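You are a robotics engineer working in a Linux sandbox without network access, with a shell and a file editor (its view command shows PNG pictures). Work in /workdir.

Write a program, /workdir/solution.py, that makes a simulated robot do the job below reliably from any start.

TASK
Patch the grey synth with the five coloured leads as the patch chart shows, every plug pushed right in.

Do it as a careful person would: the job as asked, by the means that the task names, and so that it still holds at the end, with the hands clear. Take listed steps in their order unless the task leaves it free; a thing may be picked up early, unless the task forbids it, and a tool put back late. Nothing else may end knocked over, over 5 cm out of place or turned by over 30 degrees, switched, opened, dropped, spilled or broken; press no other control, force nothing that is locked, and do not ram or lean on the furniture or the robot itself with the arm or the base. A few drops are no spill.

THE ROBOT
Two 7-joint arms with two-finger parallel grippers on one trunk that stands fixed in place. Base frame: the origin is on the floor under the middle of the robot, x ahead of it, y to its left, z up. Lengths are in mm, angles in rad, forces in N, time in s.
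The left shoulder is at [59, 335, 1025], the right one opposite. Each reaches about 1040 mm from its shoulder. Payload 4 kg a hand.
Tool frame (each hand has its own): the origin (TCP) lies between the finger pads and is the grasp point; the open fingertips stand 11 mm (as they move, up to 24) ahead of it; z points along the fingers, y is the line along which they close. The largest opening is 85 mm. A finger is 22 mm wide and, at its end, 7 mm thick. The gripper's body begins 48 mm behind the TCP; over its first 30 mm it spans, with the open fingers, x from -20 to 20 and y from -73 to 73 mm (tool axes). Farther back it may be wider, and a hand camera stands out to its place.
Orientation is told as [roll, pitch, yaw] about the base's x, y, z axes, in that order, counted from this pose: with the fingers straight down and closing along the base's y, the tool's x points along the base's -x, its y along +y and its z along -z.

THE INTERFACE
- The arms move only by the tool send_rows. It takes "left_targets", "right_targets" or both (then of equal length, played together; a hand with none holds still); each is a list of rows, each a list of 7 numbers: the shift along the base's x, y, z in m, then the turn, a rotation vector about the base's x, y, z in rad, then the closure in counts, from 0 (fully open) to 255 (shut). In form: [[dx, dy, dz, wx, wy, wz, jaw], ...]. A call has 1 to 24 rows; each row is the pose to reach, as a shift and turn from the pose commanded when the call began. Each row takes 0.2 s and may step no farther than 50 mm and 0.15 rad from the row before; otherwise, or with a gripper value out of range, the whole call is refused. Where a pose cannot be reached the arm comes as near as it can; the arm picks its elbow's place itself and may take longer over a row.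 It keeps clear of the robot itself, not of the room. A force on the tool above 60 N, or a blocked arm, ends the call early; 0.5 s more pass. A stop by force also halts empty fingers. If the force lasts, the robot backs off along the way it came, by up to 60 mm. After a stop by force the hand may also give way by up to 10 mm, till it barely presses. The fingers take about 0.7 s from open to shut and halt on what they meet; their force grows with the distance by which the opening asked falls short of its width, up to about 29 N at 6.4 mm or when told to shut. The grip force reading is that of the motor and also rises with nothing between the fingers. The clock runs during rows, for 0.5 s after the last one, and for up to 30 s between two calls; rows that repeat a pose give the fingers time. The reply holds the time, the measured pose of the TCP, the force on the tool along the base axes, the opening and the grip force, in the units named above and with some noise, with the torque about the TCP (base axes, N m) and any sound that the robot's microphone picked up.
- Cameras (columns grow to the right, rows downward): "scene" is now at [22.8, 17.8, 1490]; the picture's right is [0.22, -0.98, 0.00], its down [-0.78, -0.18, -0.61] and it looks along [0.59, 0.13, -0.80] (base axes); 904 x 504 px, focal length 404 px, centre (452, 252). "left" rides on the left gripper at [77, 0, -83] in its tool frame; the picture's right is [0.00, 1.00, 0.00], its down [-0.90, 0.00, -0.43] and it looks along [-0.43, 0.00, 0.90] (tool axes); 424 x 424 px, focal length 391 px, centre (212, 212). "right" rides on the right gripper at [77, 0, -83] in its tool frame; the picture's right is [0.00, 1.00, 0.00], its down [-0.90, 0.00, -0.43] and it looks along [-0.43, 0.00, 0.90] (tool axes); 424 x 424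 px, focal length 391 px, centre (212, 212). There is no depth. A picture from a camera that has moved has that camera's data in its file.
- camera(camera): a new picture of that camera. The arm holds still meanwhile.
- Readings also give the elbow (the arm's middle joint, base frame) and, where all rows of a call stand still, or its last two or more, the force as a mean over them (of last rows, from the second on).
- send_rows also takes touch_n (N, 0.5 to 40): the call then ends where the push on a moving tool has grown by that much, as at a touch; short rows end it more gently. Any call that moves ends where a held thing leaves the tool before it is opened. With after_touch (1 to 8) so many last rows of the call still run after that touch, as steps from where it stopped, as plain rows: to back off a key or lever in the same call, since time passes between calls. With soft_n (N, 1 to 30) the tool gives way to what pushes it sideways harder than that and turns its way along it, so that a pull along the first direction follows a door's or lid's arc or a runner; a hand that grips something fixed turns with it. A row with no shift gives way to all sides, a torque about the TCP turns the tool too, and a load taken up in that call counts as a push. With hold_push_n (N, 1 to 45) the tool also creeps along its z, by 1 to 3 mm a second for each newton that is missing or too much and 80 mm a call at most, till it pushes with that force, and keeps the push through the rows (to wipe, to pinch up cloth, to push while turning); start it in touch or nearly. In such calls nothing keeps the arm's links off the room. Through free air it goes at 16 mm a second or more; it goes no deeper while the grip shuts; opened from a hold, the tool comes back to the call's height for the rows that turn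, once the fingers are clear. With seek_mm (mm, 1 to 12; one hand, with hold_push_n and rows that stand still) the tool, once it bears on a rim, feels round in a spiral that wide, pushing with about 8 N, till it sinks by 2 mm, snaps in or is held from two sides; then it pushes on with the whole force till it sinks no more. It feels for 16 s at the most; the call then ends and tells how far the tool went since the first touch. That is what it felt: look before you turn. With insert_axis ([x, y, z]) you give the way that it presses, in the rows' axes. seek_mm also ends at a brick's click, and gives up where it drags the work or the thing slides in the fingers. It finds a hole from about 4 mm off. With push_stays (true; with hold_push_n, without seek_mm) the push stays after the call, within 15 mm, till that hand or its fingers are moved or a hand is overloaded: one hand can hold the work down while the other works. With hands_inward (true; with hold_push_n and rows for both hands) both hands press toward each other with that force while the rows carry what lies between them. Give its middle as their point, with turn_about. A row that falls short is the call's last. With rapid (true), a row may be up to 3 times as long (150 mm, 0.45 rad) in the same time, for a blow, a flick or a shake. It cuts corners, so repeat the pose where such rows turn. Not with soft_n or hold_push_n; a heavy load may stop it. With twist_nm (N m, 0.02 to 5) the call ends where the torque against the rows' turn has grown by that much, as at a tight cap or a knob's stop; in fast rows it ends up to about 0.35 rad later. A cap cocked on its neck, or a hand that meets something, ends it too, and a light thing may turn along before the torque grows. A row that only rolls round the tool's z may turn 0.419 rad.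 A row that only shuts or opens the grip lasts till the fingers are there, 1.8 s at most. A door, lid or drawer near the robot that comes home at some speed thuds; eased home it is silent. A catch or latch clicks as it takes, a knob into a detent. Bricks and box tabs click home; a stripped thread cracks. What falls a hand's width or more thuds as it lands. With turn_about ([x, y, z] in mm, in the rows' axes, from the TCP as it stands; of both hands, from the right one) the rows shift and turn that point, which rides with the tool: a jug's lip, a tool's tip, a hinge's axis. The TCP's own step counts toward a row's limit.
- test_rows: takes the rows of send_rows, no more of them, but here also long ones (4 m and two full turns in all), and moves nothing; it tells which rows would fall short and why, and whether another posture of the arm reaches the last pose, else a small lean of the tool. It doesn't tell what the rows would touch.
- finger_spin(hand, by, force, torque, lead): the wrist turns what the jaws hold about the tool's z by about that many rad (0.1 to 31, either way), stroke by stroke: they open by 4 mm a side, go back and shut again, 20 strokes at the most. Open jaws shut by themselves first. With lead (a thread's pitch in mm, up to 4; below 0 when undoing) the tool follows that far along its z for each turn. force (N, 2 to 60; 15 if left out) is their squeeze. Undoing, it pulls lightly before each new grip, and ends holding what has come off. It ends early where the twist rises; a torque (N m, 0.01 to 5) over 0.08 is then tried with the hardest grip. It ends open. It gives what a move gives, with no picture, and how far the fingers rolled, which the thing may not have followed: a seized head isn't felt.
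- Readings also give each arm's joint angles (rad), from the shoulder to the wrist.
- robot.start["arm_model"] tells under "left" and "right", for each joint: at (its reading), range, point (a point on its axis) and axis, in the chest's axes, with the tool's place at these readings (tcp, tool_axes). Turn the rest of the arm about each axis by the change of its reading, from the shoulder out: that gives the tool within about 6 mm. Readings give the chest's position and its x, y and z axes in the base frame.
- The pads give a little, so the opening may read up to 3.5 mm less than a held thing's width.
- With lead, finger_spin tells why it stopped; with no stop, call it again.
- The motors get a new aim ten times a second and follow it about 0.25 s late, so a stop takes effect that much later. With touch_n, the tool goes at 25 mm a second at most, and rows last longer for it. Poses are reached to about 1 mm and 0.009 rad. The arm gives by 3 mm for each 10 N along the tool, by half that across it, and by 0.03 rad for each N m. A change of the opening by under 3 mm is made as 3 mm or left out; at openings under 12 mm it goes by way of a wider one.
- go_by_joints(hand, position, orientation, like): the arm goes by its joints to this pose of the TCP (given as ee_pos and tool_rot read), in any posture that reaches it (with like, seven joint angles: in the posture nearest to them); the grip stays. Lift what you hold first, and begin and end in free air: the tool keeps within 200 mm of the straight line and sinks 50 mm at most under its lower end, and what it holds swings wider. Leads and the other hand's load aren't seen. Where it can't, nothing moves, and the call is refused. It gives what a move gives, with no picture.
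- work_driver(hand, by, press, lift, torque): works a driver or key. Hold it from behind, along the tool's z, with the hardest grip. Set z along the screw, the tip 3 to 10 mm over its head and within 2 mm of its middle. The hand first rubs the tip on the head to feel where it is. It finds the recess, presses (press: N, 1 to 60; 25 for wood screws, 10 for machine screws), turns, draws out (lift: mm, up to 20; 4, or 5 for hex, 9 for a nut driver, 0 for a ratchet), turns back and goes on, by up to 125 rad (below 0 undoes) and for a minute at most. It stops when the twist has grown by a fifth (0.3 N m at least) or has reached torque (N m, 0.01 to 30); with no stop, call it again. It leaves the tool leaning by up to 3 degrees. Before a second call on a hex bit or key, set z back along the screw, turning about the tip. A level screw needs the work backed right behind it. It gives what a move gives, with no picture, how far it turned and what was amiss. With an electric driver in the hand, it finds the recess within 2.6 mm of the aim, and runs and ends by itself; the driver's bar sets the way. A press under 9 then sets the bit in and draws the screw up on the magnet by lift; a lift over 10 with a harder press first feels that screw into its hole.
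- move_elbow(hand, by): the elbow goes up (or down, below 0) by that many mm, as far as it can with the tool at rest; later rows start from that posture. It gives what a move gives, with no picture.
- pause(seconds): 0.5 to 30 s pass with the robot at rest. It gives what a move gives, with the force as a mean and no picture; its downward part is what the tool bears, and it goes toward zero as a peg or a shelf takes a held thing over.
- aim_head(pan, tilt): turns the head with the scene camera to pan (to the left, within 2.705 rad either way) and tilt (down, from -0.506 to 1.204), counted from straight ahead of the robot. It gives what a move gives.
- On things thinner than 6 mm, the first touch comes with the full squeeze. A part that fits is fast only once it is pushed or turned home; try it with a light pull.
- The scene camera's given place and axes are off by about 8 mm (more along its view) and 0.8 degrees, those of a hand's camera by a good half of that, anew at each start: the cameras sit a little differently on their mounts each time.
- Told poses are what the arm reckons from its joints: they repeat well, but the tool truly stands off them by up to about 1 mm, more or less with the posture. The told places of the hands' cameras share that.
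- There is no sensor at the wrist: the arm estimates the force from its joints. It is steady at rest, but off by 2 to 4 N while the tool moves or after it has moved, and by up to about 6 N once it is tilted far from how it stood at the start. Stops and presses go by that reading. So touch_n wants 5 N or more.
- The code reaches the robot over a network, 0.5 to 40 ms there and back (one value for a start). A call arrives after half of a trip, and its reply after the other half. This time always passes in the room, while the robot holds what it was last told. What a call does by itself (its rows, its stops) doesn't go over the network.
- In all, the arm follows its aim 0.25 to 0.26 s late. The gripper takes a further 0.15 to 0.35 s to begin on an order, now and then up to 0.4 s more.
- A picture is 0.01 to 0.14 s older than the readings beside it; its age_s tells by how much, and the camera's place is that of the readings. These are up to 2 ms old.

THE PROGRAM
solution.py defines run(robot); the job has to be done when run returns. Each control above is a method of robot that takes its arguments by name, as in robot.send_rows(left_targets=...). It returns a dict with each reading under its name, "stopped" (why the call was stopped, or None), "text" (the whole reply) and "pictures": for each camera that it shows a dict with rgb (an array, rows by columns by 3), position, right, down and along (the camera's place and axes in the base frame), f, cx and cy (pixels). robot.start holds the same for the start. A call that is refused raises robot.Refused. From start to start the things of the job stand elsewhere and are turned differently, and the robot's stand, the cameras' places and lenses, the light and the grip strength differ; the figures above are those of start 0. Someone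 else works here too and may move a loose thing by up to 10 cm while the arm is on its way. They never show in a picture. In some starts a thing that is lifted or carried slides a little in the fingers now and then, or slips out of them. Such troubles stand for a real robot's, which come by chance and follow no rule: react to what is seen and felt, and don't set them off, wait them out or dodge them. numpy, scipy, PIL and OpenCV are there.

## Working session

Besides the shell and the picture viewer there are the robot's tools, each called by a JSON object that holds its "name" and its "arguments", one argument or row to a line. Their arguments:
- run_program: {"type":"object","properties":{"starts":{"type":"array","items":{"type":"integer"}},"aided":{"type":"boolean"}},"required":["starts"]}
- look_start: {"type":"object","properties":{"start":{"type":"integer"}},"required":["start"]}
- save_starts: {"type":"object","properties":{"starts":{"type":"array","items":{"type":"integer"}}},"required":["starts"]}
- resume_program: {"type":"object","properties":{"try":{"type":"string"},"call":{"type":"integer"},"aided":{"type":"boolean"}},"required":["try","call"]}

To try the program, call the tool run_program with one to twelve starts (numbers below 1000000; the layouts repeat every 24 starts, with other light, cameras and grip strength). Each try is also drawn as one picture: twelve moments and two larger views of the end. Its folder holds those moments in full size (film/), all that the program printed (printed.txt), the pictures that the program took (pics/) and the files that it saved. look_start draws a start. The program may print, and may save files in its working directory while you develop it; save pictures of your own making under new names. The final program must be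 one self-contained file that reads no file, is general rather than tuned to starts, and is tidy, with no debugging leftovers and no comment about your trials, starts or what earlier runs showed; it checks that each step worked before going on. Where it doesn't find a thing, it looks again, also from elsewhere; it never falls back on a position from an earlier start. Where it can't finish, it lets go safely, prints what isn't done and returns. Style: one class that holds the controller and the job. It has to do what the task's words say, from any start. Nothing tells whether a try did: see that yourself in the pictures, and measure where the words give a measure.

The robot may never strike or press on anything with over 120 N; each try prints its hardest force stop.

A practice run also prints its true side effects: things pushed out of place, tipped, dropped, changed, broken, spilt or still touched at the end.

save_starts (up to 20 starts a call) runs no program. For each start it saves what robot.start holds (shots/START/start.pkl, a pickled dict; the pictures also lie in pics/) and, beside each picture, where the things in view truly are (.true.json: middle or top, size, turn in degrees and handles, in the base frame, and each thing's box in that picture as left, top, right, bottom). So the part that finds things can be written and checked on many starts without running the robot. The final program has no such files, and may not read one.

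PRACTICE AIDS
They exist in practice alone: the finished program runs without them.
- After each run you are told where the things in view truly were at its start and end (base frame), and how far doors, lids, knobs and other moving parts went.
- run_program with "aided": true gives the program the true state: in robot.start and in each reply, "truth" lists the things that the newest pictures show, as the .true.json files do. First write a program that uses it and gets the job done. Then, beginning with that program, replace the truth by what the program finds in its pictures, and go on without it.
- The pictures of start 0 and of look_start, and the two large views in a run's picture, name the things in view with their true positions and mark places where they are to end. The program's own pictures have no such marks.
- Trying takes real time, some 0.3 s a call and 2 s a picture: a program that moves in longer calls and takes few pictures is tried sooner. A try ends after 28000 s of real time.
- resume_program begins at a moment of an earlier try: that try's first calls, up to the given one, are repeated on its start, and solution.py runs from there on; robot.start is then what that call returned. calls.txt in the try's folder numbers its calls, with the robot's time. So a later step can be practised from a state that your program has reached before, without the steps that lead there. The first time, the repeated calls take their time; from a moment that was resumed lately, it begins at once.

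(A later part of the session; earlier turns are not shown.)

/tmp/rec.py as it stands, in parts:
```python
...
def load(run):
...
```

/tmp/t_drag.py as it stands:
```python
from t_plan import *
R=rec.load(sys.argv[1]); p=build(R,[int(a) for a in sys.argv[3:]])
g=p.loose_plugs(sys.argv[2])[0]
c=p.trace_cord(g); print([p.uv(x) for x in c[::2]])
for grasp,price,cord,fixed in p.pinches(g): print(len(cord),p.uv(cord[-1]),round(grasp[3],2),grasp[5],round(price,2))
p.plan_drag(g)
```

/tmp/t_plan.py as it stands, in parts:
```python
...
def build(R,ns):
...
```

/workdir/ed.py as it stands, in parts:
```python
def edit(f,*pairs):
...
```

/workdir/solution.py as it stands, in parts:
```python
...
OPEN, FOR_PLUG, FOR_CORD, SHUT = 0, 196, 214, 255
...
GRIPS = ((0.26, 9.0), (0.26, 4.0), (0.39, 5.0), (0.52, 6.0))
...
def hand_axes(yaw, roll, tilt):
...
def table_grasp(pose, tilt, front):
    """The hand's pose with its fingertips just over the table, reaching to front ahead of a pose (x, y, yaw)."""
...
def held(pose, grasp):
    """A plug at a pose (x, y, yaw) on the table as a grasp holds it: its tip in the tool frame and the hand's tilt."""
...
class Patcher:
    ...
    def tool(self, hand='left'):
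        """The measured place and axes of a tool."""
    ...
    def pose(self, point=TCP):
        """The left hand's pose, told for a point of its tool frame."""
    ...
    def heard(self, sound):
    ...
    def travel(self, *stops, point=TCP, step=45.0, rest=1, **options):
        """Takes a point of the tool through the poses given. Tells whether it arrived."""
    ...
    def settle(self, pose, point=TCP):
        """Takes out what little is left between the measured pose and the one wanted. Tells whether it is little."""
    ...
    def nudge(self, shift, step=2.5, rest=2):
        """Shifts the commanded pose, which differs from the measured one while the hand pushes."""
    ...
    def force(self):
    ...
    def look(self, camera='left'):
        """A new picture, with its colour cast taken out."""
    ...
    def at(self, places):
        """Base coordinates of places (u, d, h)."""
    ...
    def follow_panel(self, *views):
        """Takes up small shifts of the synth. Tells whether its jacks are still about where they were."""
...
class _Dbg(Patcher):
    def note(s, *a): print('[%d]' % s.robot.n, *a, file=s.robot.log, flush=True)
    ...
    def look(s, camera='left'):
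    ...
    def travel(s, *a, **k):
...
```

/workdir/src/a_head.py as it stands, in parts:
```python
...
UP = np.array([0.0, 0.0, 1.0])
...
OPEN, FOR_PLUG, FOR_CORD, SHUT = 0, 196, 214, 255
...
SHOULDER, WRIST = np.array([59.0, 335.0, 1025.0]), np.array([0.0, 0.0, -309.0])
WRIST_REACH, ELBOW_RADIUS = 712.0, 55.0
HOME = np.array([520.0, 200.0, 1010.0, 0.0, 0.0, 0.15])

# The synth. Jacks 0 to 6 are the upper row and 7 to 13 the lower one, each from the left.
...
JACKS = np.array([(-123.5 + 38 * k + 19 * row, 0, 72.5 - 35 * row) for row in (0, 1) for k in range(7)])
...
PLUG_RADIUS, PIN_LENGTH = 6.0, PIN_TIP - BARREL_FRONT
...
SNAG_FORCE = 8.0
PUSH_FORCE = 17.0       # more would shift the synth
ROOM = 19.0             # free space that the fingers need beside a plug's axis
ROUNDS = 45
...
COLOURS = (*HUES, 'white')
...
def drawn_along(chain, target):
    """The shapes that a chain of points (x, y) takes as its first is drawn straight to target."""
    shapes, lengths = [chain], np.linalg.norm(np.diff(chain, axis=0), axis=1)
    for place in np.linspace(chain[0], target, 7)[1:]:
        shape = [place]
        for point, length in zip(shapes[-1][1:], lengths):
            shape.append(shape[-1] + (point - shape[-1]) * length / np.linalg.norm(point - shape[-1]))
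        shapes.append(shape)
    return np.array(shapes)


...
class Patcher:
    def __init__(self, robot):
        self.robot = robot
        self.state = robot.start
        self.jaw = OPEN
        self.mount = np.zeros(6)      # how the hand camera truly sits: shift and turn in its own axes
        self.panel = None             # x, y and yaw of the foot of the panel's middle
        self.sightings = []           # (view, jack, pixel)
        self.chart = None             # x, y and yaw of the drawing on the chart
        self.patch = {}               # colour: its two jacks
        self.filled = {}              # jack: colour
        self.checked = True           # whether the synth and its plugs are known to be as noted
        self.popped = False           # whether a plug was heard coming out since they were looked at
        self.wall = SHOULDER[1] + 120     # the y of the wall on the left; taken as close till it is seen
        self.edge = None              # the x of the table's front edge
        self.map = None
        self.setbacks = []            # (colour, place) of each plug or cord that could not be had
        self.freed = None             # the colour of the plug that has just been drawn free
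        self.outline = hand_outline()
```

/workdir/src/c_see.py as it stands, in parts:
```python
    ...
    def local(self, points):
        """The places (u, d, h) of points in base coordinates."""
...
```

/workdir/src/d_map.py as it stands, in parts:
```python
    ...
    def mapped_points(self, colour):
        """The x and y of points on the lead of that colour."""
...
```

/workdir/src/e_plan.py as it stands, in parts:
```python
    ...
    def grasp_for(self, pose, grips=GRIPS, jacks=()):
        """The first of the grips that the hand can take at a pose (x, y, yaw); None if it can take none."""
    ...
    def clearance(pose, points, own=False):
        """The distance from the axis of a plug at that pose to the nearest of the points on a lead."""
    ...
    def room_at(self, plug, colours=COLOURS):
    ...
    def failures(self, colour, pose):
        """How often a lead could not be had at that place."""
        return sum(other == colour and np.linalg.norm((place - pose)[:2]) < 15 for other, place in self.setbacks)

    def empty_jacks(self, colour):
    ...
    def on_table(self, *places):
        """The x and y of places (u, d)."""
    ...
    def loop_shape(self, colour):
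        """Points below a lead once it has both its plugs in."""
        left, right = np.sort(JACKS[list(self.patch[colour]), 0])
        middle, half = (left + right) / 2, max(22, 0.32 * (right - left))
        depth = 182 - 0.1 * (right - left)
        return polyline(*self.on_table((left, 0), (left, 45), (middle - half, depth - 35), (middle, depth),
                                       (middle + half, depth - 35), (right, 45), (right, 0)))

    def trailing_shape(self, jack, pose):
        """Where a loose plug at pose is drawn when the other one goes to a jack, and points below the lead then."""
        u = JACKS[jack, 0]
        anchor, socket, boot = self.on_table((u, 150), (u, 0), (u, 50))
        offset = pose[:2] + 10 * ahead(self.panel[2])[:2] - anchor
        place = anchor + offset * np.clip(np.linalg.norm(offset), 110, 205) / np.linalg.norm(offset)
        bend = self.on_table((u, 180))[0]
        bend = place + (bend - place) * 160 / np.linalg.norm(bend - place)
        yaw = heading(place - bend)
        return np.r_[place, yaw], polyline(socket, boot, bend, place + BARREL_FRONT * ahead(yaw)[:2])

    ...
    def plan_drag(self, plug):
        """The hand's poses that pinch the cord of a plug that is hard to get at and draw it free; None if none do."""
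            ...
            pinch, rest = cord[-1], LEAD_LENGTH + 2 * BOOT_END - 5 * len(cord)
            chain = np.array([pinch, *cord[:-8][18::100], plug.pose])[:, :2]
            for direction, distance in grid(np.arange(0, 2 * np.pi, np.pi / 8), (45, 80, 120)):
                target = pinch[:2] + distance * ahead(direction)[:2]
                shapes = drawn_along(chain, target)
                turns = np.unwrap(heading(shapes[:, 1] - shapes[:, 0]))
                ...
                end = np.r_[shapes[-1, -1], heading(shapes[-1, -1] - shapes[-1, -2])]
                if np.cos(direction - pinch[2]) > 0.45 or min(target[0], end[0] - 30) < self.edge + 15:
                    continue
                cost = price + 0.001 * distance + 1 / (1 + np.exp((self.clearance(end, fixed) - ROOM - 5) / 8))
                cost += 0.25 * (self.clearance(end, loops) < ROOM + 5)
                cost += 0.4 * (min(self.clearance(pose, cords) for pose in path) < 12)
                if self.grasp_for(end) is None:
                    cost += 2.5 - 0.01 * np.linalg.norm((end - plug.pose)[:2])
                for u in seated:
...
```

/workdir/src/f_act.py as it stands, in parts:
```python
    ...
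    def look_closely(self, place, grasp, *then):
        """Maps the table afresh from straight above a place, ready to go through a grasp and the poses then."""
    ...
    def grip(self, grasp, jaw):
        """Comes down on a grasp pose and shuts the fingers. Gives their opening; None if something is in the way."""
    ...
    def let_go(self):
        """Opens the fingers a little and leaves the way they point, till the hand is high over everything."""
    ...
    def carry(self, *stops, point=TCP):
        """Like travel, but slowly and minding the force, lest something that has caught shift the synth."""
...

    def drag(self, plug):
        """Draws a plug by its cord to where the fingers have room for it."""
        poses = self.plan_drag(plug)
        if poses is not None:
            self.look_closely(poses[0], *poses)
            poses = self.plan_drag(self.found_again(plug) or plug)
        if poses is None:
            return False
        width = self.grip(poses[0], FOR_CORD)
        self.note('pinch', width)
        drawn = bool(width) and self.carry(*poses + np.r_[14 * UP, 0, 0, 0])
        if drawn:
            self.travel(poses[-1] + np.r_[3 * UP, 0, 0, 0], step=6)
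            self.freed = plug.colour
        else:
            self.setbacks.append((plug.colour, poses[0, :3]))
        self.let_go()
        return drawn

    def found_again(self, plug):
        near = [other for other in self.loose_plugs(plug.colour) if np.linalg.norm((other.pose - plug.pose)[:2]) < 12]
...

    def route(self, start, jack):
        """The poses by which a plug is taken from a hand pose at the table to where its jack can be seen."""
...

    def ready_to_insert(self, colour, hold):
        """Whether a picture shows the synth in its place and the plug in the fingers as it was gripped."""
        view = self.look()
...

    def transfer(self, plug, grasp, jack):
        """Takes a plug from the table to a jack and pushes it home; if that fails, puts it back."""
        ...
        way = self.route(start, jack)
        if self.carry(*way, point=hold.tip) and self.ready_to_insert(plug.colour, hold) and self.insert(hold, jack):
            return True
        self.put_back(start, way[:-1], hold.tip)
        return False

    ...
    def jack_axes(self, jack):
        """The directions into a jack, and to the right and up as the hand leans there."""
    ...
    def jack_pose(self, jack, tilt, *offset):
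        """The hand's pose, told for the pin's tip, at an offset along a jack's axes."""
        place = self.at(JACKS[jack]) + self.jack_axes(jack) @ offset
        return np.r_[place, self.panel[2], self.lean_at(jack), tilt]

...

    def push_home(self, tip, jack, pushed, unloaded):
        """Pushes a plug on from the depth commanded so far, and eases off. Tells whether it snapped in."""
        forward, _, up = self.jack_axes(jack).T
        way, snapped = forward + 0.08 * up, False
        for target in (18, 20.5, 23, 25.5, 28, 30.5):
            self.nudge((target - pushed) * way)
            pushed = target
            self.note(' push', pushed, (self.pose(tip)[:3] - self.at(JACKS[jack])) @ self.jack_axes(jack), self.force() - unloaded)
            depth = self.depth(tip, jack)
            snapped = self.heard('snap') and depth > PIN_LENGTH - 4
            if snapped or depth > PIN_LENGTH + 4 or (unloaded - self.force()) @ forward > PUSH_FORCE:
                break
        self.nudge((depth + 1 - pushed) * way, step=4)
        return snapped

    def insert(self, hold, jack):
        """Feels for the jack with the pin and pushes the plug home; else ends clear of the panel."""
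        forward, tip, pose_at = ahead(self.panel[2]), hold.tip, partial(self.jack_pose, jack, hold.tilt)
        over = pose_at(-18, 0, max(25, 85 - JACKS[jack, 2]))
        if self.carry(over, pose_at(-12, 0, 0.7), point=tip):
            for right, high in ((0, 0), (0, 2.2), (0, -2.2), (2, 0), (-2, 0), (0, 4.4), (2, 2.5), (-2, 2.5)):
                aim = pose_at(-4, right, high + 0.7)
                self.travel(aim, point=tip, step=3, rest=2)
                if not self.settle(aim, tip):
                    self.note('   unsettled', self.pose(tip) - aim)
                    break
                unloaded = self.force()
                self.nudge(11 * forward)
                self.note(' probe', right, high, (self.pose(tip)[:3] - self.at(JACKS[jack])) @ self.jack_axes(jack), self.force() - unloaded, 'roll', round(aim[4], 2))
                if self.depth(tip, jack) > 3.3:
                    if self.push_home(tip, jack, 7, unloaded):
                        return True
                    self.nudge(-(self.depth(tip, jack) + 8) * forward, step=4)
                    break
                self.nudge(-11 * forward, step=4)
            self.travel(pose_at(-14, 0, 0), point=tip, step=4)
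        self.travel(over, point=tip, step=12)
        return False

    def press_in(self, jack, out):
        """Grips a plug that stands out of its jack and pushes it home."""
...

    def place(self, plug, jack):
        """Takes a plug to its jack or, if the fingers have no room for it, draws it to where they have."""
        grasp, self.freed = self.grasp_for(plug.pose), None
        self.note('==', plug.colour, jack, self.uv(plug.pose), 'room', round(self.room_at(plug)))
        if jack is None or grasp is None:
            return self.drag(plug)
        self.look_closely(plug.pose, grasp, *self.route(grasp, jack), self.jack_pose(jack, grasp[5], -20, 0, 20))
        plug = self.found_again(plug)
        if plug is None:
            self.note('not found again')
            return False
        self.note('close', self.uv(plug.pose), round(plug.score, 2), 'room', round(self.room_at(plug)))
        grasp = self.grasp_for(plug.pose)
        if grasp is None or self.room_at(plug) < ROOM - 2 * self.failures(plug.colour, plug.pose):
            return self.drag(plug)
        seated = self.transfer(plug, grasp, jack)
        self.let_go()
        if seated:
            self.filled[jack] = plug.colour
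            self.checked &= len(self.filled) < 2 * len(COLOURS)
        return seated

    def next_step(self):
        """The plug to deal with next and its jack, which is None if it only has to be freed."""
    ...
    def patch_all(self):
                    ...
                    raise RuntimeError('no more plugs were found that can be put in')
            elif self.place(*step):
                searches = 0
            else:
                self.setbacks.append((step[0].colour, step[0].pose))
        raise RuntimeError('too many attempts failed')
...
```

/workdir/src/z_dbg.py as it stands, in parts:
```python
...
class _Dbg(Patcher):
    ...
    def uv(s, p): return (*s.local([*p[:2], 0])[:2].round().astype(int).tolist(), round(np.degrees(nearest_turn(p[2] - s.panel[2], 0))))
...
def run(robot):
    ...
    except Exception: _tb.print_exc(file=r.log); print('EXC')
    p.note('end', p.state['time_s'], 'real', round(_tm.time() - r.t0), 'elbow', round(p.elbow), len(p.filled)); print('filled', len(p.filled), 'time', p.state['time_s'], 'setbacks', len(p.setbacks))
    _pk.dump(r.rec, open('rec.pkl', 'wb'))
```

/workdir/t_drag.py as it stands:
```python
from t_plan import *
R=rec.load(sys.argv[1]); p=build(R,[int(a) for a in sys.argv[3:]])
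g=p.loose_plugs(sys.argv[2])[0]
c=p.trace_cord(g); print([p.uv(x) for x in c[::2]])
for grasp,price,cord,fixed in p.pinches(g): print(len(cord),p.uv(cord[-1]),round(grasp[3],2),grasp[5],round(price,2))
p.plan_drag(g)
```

View /workdir/v/a.png

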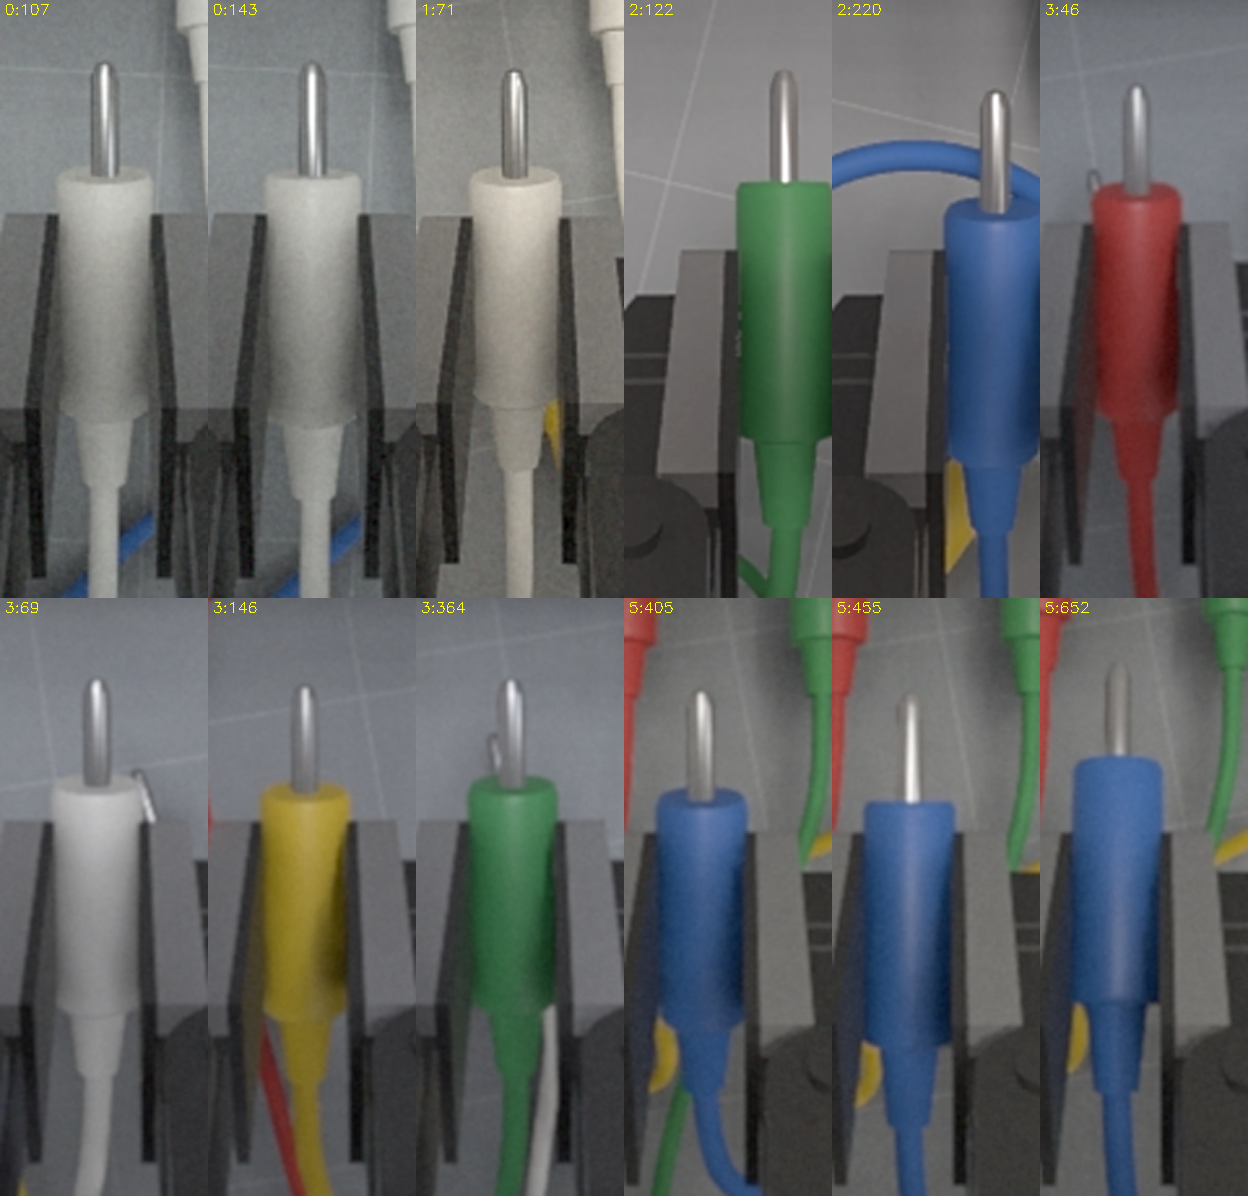

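```bash
cd /workdir && sed -n 112,117p runs/013_start0/calls.txt | cut -c1-200; cp solution.py sol_keep.py; cat > mkexp.py <<'E'
import sys
src=open('/workdir/sol_keep.py').read()
open('/workdir/solution.py','w').write(src+'\n\n'+open(sys.argv[1]).read())
E
cat > e1.py <<'E'
def run(robot):
    p=Patcher(robot); p.jaw=SHUT
    tip=held(np.zeros(3), table_grasp(np.zeros(3), *GRIPS[0])).tip
    q=p.pose(tip); A=hand_axes(q[3],q[4],0)*[1,1,-1]; f,r,u=A.T; F0=p.force()+4*f
    def rep(t): print(t,(p.pose(tip)[:3]-q[:3])@A+[4.7,0,0],(p.force()-F0)@A,np.degrees(p.pose(tip)[3:]-q[3:]),p.heard('snap'))
    p.nudge(11*(f+0.08*u)); rep(18)
    for k in range(6):
        if p.heard('snap'): break
        p.nudge(2.5*(f+0.08*u)); rep(20.5+2.5*k)
E
python3 mkexp.py e1.py
```

```text
112 202.8 s send_rows
113 204.8 s send_rows
114 206.7 s send_rows
115 208.1 s send_rows
116 209.6 s send_rows
117 211.5 s send_rows
```

{"name": "resume_program", "arguments": {
  "try": "013_start0",
  "call": 113,
  "aided": true
}}

```text
start 0: the program ran to its end; ended at 209 s after 3 calls; force stops 0; side effects: patch white lead a is still touched; picture: runs/014_start0/film.png
truly, at the start (base frame, mm): green patch lead middle [604.0, 402.0, 733.0]; green plug middle [698.0, 408.0, 736.0], turned -99.0 degrees; green plug middle [692.0, 366.0, 736.0], turned -99.0 degrees; red patch lead middle [557.0, 262.0, 733.0]; red plug middle [629.0, 322.0, 736.0], turned -63.0 degrees; red plug middle [648.0, 284.0, 736.0], turned -63.0 degrees; white patch lead middle [522.0, 154.0, 733.0]; white plug middle [616.0, 149.0, 736.0], turned -105.0 degrees; white plug middle [605.0, 109.0, 736.0], turned -105.0 degrees; yellow patch lead middle [470.0, 30.0, 733.0]; yellow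 plug middle [562.0, 52.0, 736.0], turned -90.0 degrees; yellow plug middle [562.0, 10.0, 736.0], turned -90.0 degrees; blue patch lead middle [518.0, -37.0, 733.0]; blue plug middle [609.0, -62.0, 736.0], turned -119.0 degrees; blue plug middle [589.0, -99.0, 736.0], turned -119.0 degrees; patch synth middle [726.0, 75.0, 780.0], turned -87.0 degrees
truly, at the end (base frame, mm): green patch lead middle [604.0, 402.0, 733.0]; green plug middle [698.0, 408.0, 736.0], turned -99.0 degrees; green plug middle [692.0, 366.0, 736.0], turned -99.0 degrees; red patch lead middle [557.0, 262.0, 733.0]; red plug middle [629.0, 322.0, 736.0], turned -63.0 degrees; red plug middle [648.0, 284.0, 736.0], turned -63.0 degrees; white patch lead middle [581.0, -42.0, 774.0]; white plug middle [670.0, -32.0, 803.0], turned -87.0 degrees; white plug middle [671.0, -51.0, 767.0], turned -87.0 degrees; yellow patch lead middle [471.0, 30.0, 733.0]; yellow plug middle [563.0, 51.0, 736.0], turned -89.0 degrees; yellow plug middle [562.0, 10.0, 736.0], turned -89.0 degrees; blue patch lead middle [562.0, -5.0, 744.0]; blue plug middle [667.0, 25.0, 767.0], turned -87.0 degrees; blue plug middle [604.0, -109.0, 736.0], turned -146.0 degrees; patch synth middle [726.0, 75.0, 780.0], turned -87.0 degrees
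18 [ 9.71  0.1  -0.01] [-14.6   -2.4    2.81] [-0.01  0.17 -0.52] False
20.5 [ 9.9   0.22 -0.08] [-18.08  -2.87   2.61] [-0.1   0.28 -0.8 ] False
23.0 [14.91  0.37 -0.61] [-12.77  -0.82  -0.1 ] [-0.16  0.06 -0.52] True
```

{"name": "resume_program", "arguments": {
  "try": "013_start2",
  "call": 309,
  "aided": true
}}

```text
start 2: the program ran to its end; ended at 542 s after 4 calls; force stops 0; side effects: patch white lead b is still touched; picture: runs/015_start2/film.png
truly, at the start (base frame, mm): green patch lead middle [613.0, 293.0, 733.0]; green plug middle [703.0, 319.0, 736.0], turned -86.0 degrees; green plug middle [706.0, 277.0, 736.0], turned -86.0 degrees; red patch lead middle [463.0, 219.0, 733.0]; red plug middle [557.0, 223.0, 736.0], turned -101.0 degrees; red plug middle [549.0, 181.0, 736.0], turned -101.0 degrees; white patch lead middle [490.0, 142.0, 733.0]; white plug middle [583.0, 137.0, 736.0], turned -106.0 degrees; white plug middle [572.0, 96.0, 736.0], turned -106.0 degrees; yellow patch lead middle [488.0, 61.0, 733.0]; yellow plug middle [581.0, 46.0, 736.0], turned -112.0 degrees; yellow plug middle [565.0, 7.0, 736.0], turned -112.0 degrees; blue patch lead middle [504.0, -106.0, 733.0]; blue plug middle [590.0, -68.0, 736.0], turned -79.0 degrees; blue plug middle [598.0, -109.0, 736.0], turned -79.0 degrees; model head middle [511.0, -256.0, 740.0], turned -60.0 degrees
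truly, at the end (base frame, mm): green patch lead middle [625.0, -19.0, 767.0]; green plug middle [683.0, 48.0, 767.0], turned -76.0 degrees; green plug middle [697.0, -7.0, 802.0], turned 104.0 degrees; red patch lead middle [465.0, 216.0, 733.0]; red plug middle [558.0, 206.0, 736.0], turned -108.0 degrees; red plug middle [549.0, 181.0, 736.0], turned -101.0 degrees; white patch lead middle [590.0, -25.0, 749.0]; white plug middle [583.0, 106.0, 737.0], turned -19.0 degrees; yellow patch lead middle [489.0, 60.0, 733.0]; yellow plug middle [582.0, 42.0, 736.0], turned -109.0 degrees; yellow plug middle [565.0, 6.0, 736.0], turned -113.0 degrees; blue plug middle [692.0, 12.0, 767.0], turned -76.0 degrees; patch synth middle [740.0, 73.0, 780.0], turned -76.0 degrees; straight model leg middle [715.0, -244.0, 769.0], turned -105.0 degrees; lamp arm middle [608.0, -238.0, 759.0], turned -100.0 degrees; model head middle [511.0, -256.0, 740.0], turned -60.0 degrees
18 [ 9.88 -0.01  0.72] [-13.3   -4.05   1.7 ] [ 0.18  0.28 -0.63] False
20.5 [10.61  0.03  0.72] [-15.41  -4.68   2.1 ] [ 0.15  0.17 -0.63] False
23.0 [11.03  0.12  0.72] [-18.08  -5.54   3.2 ] [ 0.17  0.22 -0.8 ] False
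25.5 [15.34  0.03  1.12] [-15.14  -4.51   2.7 ] [ 0.17  0.22 -0.63] True
```

```bash
cd /workdir && cp sol_keep.py solution.py; cat > maps.py <<'E'
import cv2,numpy as np,sys,glob,re
run=sys.argv[1]; ns=[int(a) for a in sys.argv[2:]]
fs=sorted(glob.glob(f'runs/{run}/map*.png'),key=lambda f:int(re.findall(r'map(\d+)',f)[0]))
log=open(f'runs/{run}/log.txt').read(); ims=[]
for f in fs:
    n=int(re.findall(r'map(\d+)',f)[0])
    if ns and not ns[0]<=n<=ns[1]: continue
    im=cv2.resize(cv2.imread(f)[170:560,120:780],None,fx=0.6,fy=0.6,interpolation=cv2.INTER_AREA)
    m=re.search(rf'\[{n}\] == (\w+ \w+)',log)
    cv2.putText(im,f'{n} {m[1] if m else ""}',(3,14),0,0.5,(255,255,0),1); im[-1]=im[:,-1]=128; ims.append(im)
ims+= [ims[0]*0]*(-len(ims)%3)
cv2.imwrite('v/a.png',np.vstack([np.hstack(ims[i:i+3]) for i in range(0,len(ims),3)]))
E
python3 maps.py 013_start3 136 500; cp v/a.png v/b.png; python3 maps.py 013_start4
```

```text
(no output)
```

View /workdir/v/b.png

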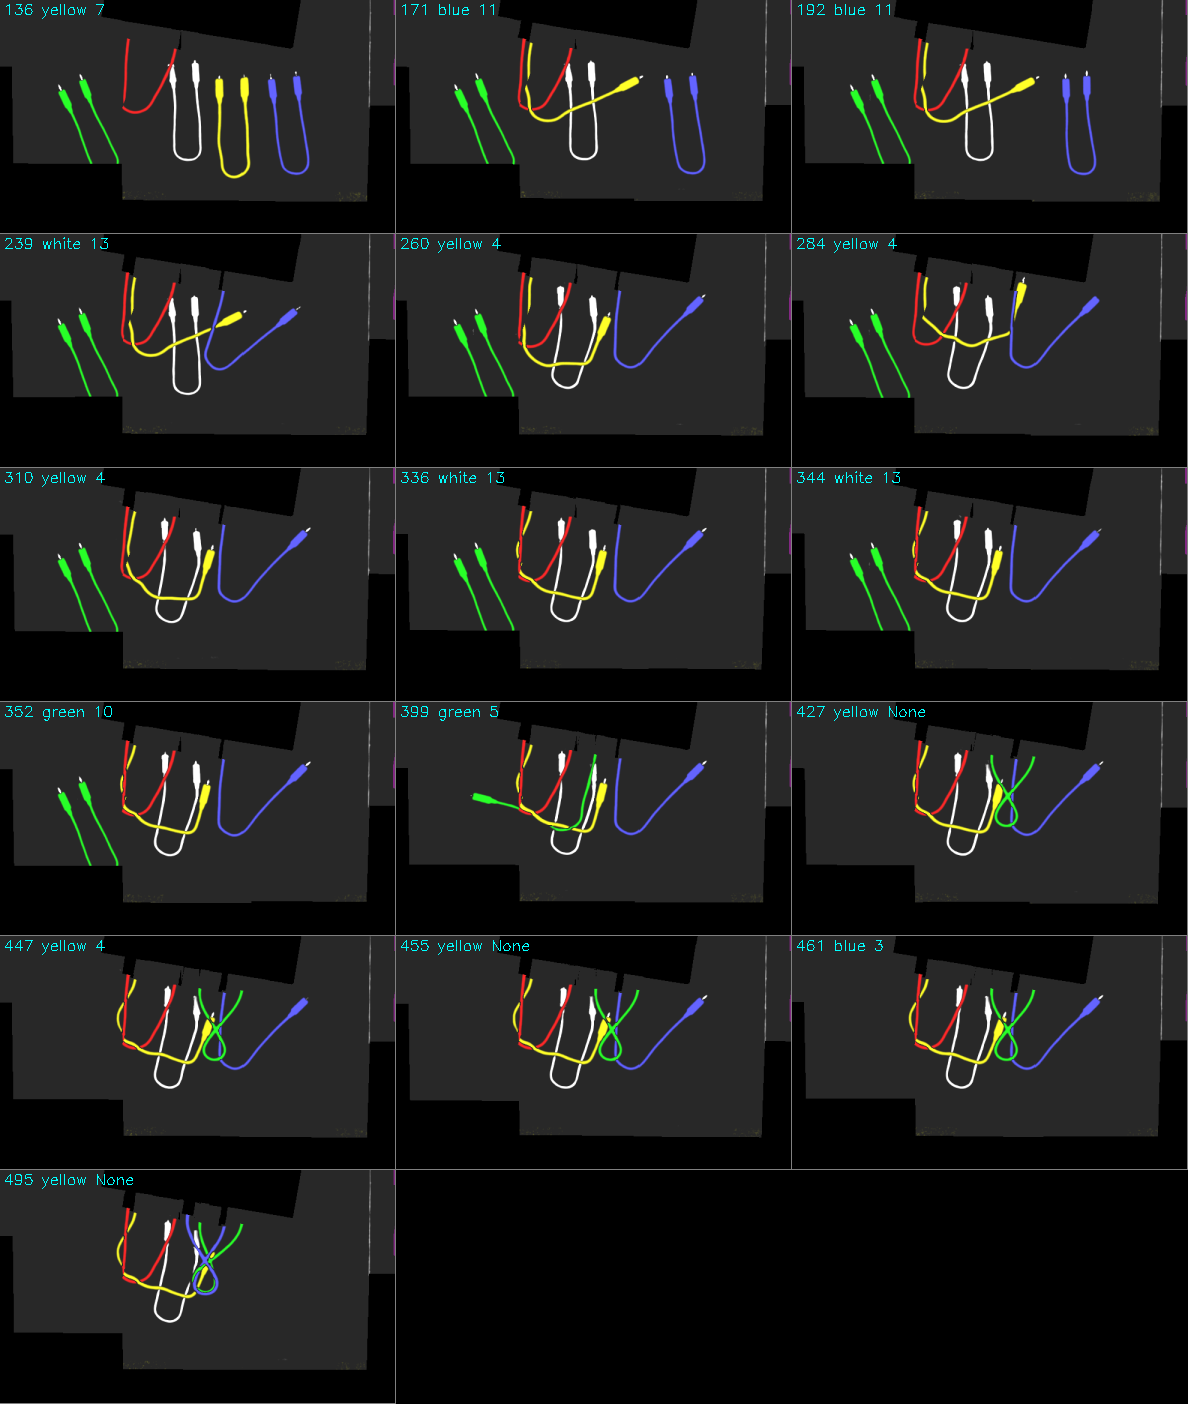

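View /workdir/v/a.png

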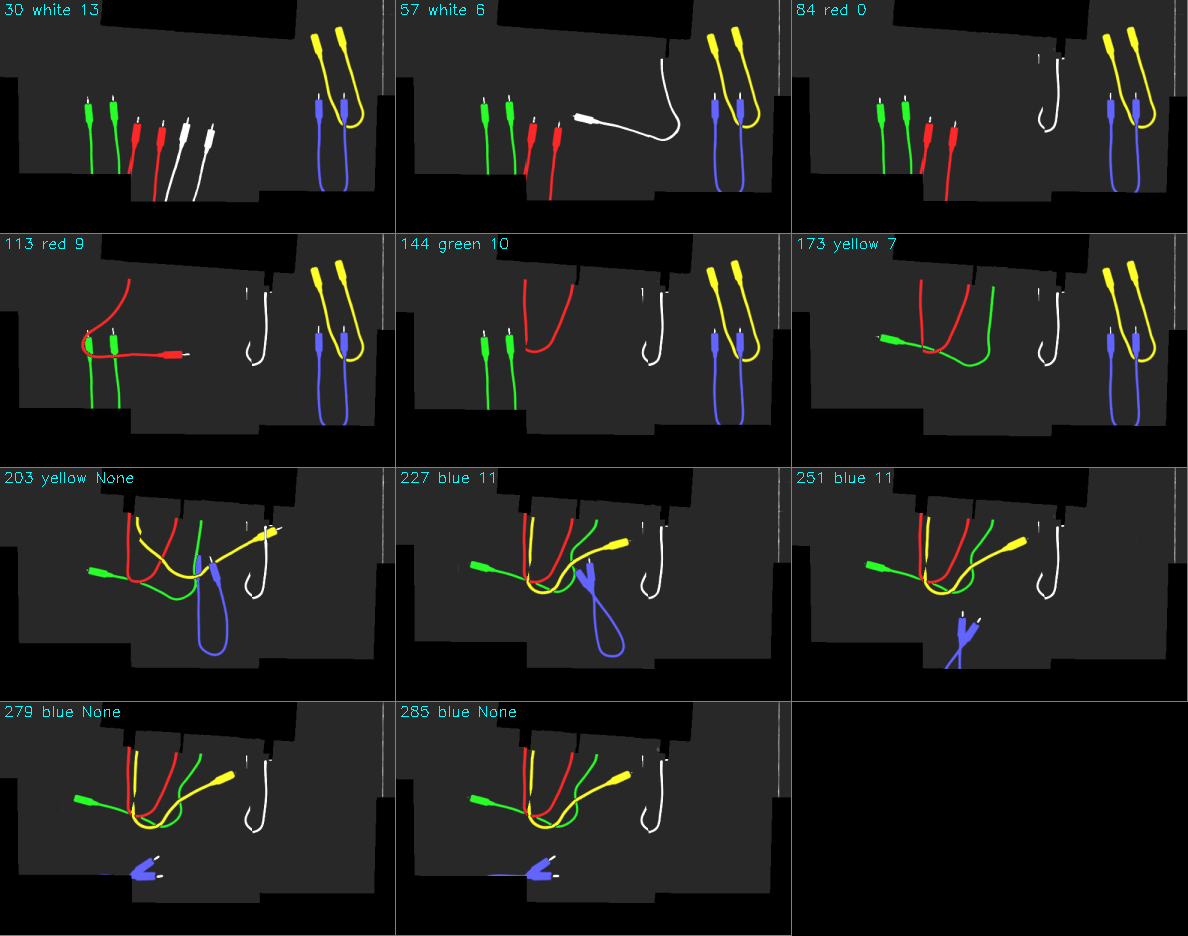

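```bash
cd /workdir && python3 - <<'E'
from ed import edit
edit('a_head.py',
("PUSH_FORCE = 17.0       # more would shift the synth\n","PUSH_FORCE = 24.0       # more would shift the synth\n"
 "SAG = 1.2               # how far the pin's tip dips under a light push\n"
 "# Where the pin feels for a jack (right, up), and the dips that a plug may have in the fingers.\n"
 "PROBES = sorted(((1.8 * column, 2.0 * row + column % 2) for column in range(-2, 3) for row in range(-2, 3)),\n"
 "                key=lambda offset: np.hypot(offset[0], offset[1] - 0.4))[:20]\n"
 "DIPS = (0.0, 0.1, 0.2, 0.3, -0.1)\n"),
("        self.map = None\n","        self.offsets = [SAG / 2 * UP]     # from jacks as seen to where the pin was best aimed\n        self.map = None\n"))
edit('e_plan.py',
("np.linalg.norm((place - pose)[:2]) < 15 for other, place","np.linalg.norm(place[:2] - pose[:2]) < 15 for other, place"))
edit('f_act.py',
("self.setbacks.append((plug.colour, poses[0, :3]))","self.setbacks.append((plug.colour, poses[0]))"),
(("    def ready_to_insert(","    def transfer("),""),
('''        if self.carry(*way, point=hold.tip) and self.ready_to_insert(plug.colour, hold) and self.insert(hold, jack):
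            return True
''','''        if self.carry(*way, point=hold.tip):
            self.checked = self.follow_panel(self.look())
            self.note('front', self.checked, 'tilt', round(hold.tilt, 2), 'width', self.state['left_grip_width'])
            if self.checked and self.insert(hold, jack):
                return True
'''),
("place = self.at(JACKS[jack]) + self.jack_axes(jack) @ offset","place = self.at(JACKS[jack]) + np.median(self.offsets, 0) + self.jack_axes(jack) @ offset"),
(("    def push_home(","    def press_in("),'''    def push_home(self, tip, jack, pushed, unloaded):
        """Pushes a plug on from the depth commanded so far, and eases off. Tells whether it snapped in."""
        forward, _, up = self.jack_axes(jack).T
        way, snapped = forward + 0.08 * up, False
        for target in (max(pushed, 12), 19, 22, 25, 28, 31):
            self.nudge((target - pushed) * way)
            pushed = target
            self.note(' push', pushed, (self.pose(tip)[:3] - self.at(JACKS[jack])) @ self.jack_axes(jack), self.force() - unloaded)
            depth = self.depth(tip, jack)
            snapped = self.heard('snap') and depth > PIN_LENGTH - 4
            if snapped or not 7.3 < depth < PIN_LENGTH + 4 or (unloaded - self.force()) @ forward > PUSH_FORCE:
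                break
        self.nudge((depth + 1 - pushed) * way, step=4)
        return snapped

    def insert(self, hold, jack):
        """Feels for the jack with the pin and pushes the plug home; else ends clear of the panel.

        If the pin finds the mouth but jams there, the plug dips in the fingers, and the hand tilts to make up for it.
        """
        forward, _, up = self.jack_axes(jack).T
        tip, found = hold.tip, False
        over = self.jack_pose(jack, hold.tilt, -18, 0, max(25, 85 - JACKS[jack, 2]))
        if self.carry(over, self.jack_pose(jack, hold.tilt, -12, 0, 0), point=tip):
            trials = [(0, *offset) for offset in PROBES]
            while trials and self.state['left_grip_width'] > PLUG_RADIUS:
                dip, right, high = trials.pop(0)
                aim = self.jack_pose(jack, hold.tilt + dip, -4, right, high)
                self.travel(aim, point=tip, step=3, rest=2)
                if not self.settle(aim, tip):
                    self.note('   unsettled', self.pose(tip) - aim)
                    break
                unloaded = self.force()
                self.nudge(11 * forward)
                self.note(' probe', right, high, dip, (self.pose(tip)[:3] - self.at(JACKS[jack])) @ self.jack_axes(jack), self.force() - unloaded, 'roll', round(aim[4], 2))
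                if self.depth(tip, jack) < 3.3:
                    self.nudge(-11 * forward, step=4)
                    continue
                offset = self.pose(tip)[:3] - self.at(JACKS[jack]) - self.depth(tip, jack) * forward + SAG * up
                shift = offset - np.median(self.offsets, 0)
                if not found:
                    found, tip = True, tip - shift @ self.tool()[1]
                    trials = [(dip, 0, 0) for dip in sorted(DIPS, key=lambda dip: abs(dip - shift @ up / PIN_LENGTH))]
                if self.push_home(tip, jack, 7, unloaded):
                    self.offsets.append(offset)
                    return True
                self.nudge(-(self.depth(tip, jack) + 8) * forward, step=4)
            self.travel(self.jack_pose(jack, hold.tilt, -14, 0, 0), point=tip, step=4)
        self.travel(over, point=tip, step=12)
        return False

'''))
E
sh mk.sh; python3 -c "
import solution;print(solution.PROBES)"; python3 rec.py 013_start3 | tr ',' '\n' | awk '$1>325 && $1<346' | tr '\n' ' '; python3 t_drag.py 013_start3 white 332 334 336 338
```

```text
[(0.0, 0.0), (0.0, 2.0), (-1.8, 1.0), (1.8, 1.0), (-1.8, -1.0), (1.8, -1.0), (0.0, -2.0), (-1.8, 3.0), (1.8, 3.0), (0.0, 4.0), (-3.6, 0.0), (3.6, 0.0), (-1.8, -3.0), (1.8, -3.0), (-3.6, 2.0), (3.6, 2.0), (-3.6, -2.0), (3.6, -2.0), (0.0, -4.0), (-1.8, 5.0)]
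 332  334  336  338  340  342  344 synth ok True 0.4
[(15, 95, 9), (16, 105, 7), (16, 115, -2), (15, 125, -5), (14, 135, -8), (12, 145, -8), (11, 154, -11), (9, 164, -11), (7, 174, -8), (6, 184, -8), (4, 194, -13), (-1, 203, -34), (-10, 207, -71), (-20, 207, -97), (-29, 204, -117), (-36, 197, -148), (-38, 187, -171), (-39, 177, -177), (-38, 167, 177), (-38, 157, 177), (-37, 147, 177)]
20 (5, 189, -11) -0.35 0.0 0.73
21 (4, 194, -13) -0.4 0.0 0.31
22 (2, 198, -22) -0.55 0.0 0.21
23 (-1, 203, -34) -0.75 0.0 0.22
27 (-20, 207, -97) 1.29 0.0 0.26
28 (-24, 206, -105) 1.14 0.0 0.27
29 (-29, 204, -117) 0.94 0.0 0.28
30 (-33, 201, -122) 0.84 0.0 0.29
31 (-36, 197, -148) 0.39 0.0 0.3
33 (-38, 187, -171) -0.01 0.0 1.0
[999] drag plan 1.05 pinch (2, 198, -22) 0.0 to (-66, 241, -45) plug to (-8, 124, -26)
```

```bash
cd /workdir && sed -i 's/g=p.loose_plugs(sys.argv\[2\])\[0\]/g=p.loose_plugs(sys.argv[2].rstrip("+"))[sys.argv[2].count("+")]/' t_drag.py; python3 t_drag.py 013_start3 white+ 332 334 336 338; python3 - <<'E'
import cv2,numpy as np,rec,glob,re,solution
from t_plan import build
for run,ns in (('012_start0',(151,153,155)),('013_start3',(132,134,136)),('013_start4',(140,142,144)),('013_start1',(168,170,172)),('013_start5',(171,173,175))):
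    R=rec.load(run); ks=sorted(k for k in R if k<=ns[-1])[-3:]; p=build(R,ks)
    for c in solution.COLOURS:
        if not p.empty_jacks(c):
            q=p.mapped_points(c); q=p.local(np.c_[q,np.zeros(len(q))]); print(run,c,'deepest',q[:,1].max().round(),'u at d100',np.percentile(q[np.abs(q[:,1]-100)<3,0],[0,100]).round(),solution.JACKS[list(p.patch[c]),0])
E
```

```text
synth ok True 0.4
[(-48, 39, -171)]
synth ok True 0.3
012_start0 yellow deepest 138.0 u at d100 [-89.   7.] [  28.5 -104.5]
synth ok True 0.3
013_start3 red deepest 154.0 u at d100 [-107.  -44.] [-123.5  -28.5]
synth ok True 0.3
013_start4 red deepest 153.0 u at d100 [-109.  -47.] [-123.5  -28.5]
013_start4 white deepest 161.0 u at d100 [120. 122.] [104.5 123.5]
synth ok True 0.3
013_start1 red deepest 156.0 u at d100 [-105.  -42.] [-123.5  -28.5]
013_start1 white deepest 162.0 u at d100 [120. 124.] [104.5 123.5]
synth ok True 0.3
013_start5 red deepest 153.0 u at d100 [-107.  -49.] [-123.5  -28.5]
013_start5 yellow deepest 129.0 u at d100 [-48. -35.] [  28.5 -104.5]
```

```bash
cd /workdir && python3 - <<'E'
from ed import edit
edit('a_head.py',
("(point - shape[-1]) * length / np.linalg.norm(point - shape[-1]))","(point - shape[-1]) * min(1, length / np.linalg.norm(point - shape[-1])))"))
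edit('e_plan.py',
("max(22, 0.32 * (right - left))\n        depth = 182 - 0.1 * (right - left)","max(16, 0.27 * (right - left))\n        depth = 166 - 0.0015 * (right - left) ** 2"),
("bend = self.on_table((u, 180))[0]","bend = self.on_table((u, 165))[0]"),
('''                if np.cos(direction - pinch[2]) > 0.45 or min(target[0], end[0] - 30) < self.edge + 15:
                    continue
''','''                pulled = np.linalg.norm((end - plug.pose)[:2])
                if np.cos(direction - pinch[2]) > 0.3 or pulled < 15 or min(target[0], end[0] - 30) < self.edge + 15:
                    continue
'''),
("cost += 0.25 * (self.clearance(end, loops) < ROOM + 5)","cost += 0.25 * (self.clearance(end, loops) < ROOM + 5) + max(0, NEAREST - min(target[0], end[0])) / 100"),
("cost += 2.5 - 0.01 * np.linalg.norm((end - plug.pose)[:2])","cost += 2.5 - 0.01 * pulled"))
edit('a_head.py',("WRIST_REACH, ELBOW_RADIUS = 712.0, 55.0\n","WRIST_REACH, ELBOW_RADIUS = 712.0, 55.0\nNEAREST = 450.0         # the x short of which the arm is cramped\n"))
edit('f_act.py',
(("    def drag(","    def found_again"),'''    def drag(self, plug):
        """Draws a plug by its cord to where the fingers have room for it."""
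        poses = self.plan_drag(plug)
        if poses is not None:
            self.look_closely(poses[0], *poses)
            poses = self.plan_drag(self.found_again(plug) or plug)
        if poses is None:
            return
        self.attempts.append((plug.colour, poses[0]))
        width = self.grip(poses[0], FOR_CORD)
        self.note('pinch', width)
        if width and self.carry(*poses + np.r_[14 * UP, 0, 0, 0]):
            self.travel(poses[-1] + np.r_[3 * UP, 0, 0, 0], step=6)
            self.freed = plug.colour
        self.let_go()

'''))
E
sed -i 's/self\.setbacks/self.attempts/g; s/s\.setbacks/s.attempts/; s/p\.setbacks/p.attempts/' src/*.py
python3 - <<'E'
import sys; sys.path.insert(0,'/workdir')
from ed import edit
edit('a_head.py',("        self.attempts = []            # (colour, place) of each plug or cord that could not be had","        self.attempts = []            # (colour, place) of each plug or cord that has been tried for"))
edit('e_plan.py',('"""How often a lead could not be had at that place."""','"""How often a lead has been tried for at that place."""'))
edit('f_act.py',
(("    def place(","    def next_step"),'''    def place(self, plug, jack):
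        """Takes a plug to its jack or, if the fingers have no room for it, draws it to where they have."""
        grasp, self.freed = self.grasp_for(plug.pose), None
        self.note('==', plug.colour, jack, self.uv(plug.pose), 'room', round(self.room_at(plug)))
        if jack is not None and grasp is not None:
            self.look_closely(plug.pose, grasp, *self.route(grasp, jack), self.jack_pose(jack, grasp[5], -20, 0, 20))
            plug = self.found_again(plug)
            if plug is None:
                self.note('not found again')
                return
            self.note('close', self.uv(plug.pose), round(plug.score, 2), 'room', round(self.room_at(plug)))
            grasp = self.grasp_for(plug.pose)
        if jack is None or grasp is None or self.room_at(plug) < ROOM - 2 * self.failures(plug.colour, plug.pose):
            self.drag(plug)
            return
        if self.transfer(plug, grasp, jack):
            self.filled[jack] = plug.colour
            self.checked &= len(self.filled) < 2 * len(COLOURS)
        self.let_go()

'''),
('''            elif self.place(*step):
                searches = 0
            else:
''','''            else:
                self.place(*step)
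                searches = 0
'''))
E
sed -i "s/'setbacks', len(p.attempts)/'attempts', len(p.attempts)/" src/z_dbg.py; sh mk.sh; python3 t_plan.py 013_start3 306 308 310; python3 t_plan.py 012_start0 354 356 358
```

```text
synth ok True 0.4
[999] loose Y(36, 95, -7) G(-201, 149, 35) G(-170, 126, 31) B(179, 37, -36) W(11, 68, 15) W(-45, 59, 9)
[999] plan cost 6.13
[999] plan cost time 0.2
yellow 4 (36, 95, -7) 12.4744433068956 0.3
yellow (36, 95, -7) 0.93 12 0.26
[999] drag plan 2.12 pinch (-14, 172, -82) 0.0 to (-57, 162, -105) plug to (18, 111, -56)
0.2
green (-201, 149, 35) 0.96 31 0.26
green (-170, 126, 31) 0.96 32 0.26
blue (179, 37, -36) 0.97 100 0.26
white (11, 68, 15) 0.99 18 0.26
[999] drag plan 1.21 pinch (-25, 206, 66) 0.0 to (-103, 188, 27) plug to (1, 95, -34)
0.2
white (-45, 59, 9) 0.75 4 0.26
[999] drag plan 1.52 pinch (-36, 131, 1) 0.0 to (7, 141, 29) plug to (-34, 82, 35)
0.3
synth ok True 0.3
[999] loose W(-55, 22, 32)
[999] plan cost time 0.0
white None (-55, 22, 32) 17.216024933469775 0.1
white (-55, 22, 32) 0.9 17 None
[999] drag plan 4.09 pinch (67, 118, -42) 0.0 to (147, 122, -48) plug to (-16, 57, 57)
0.2
```

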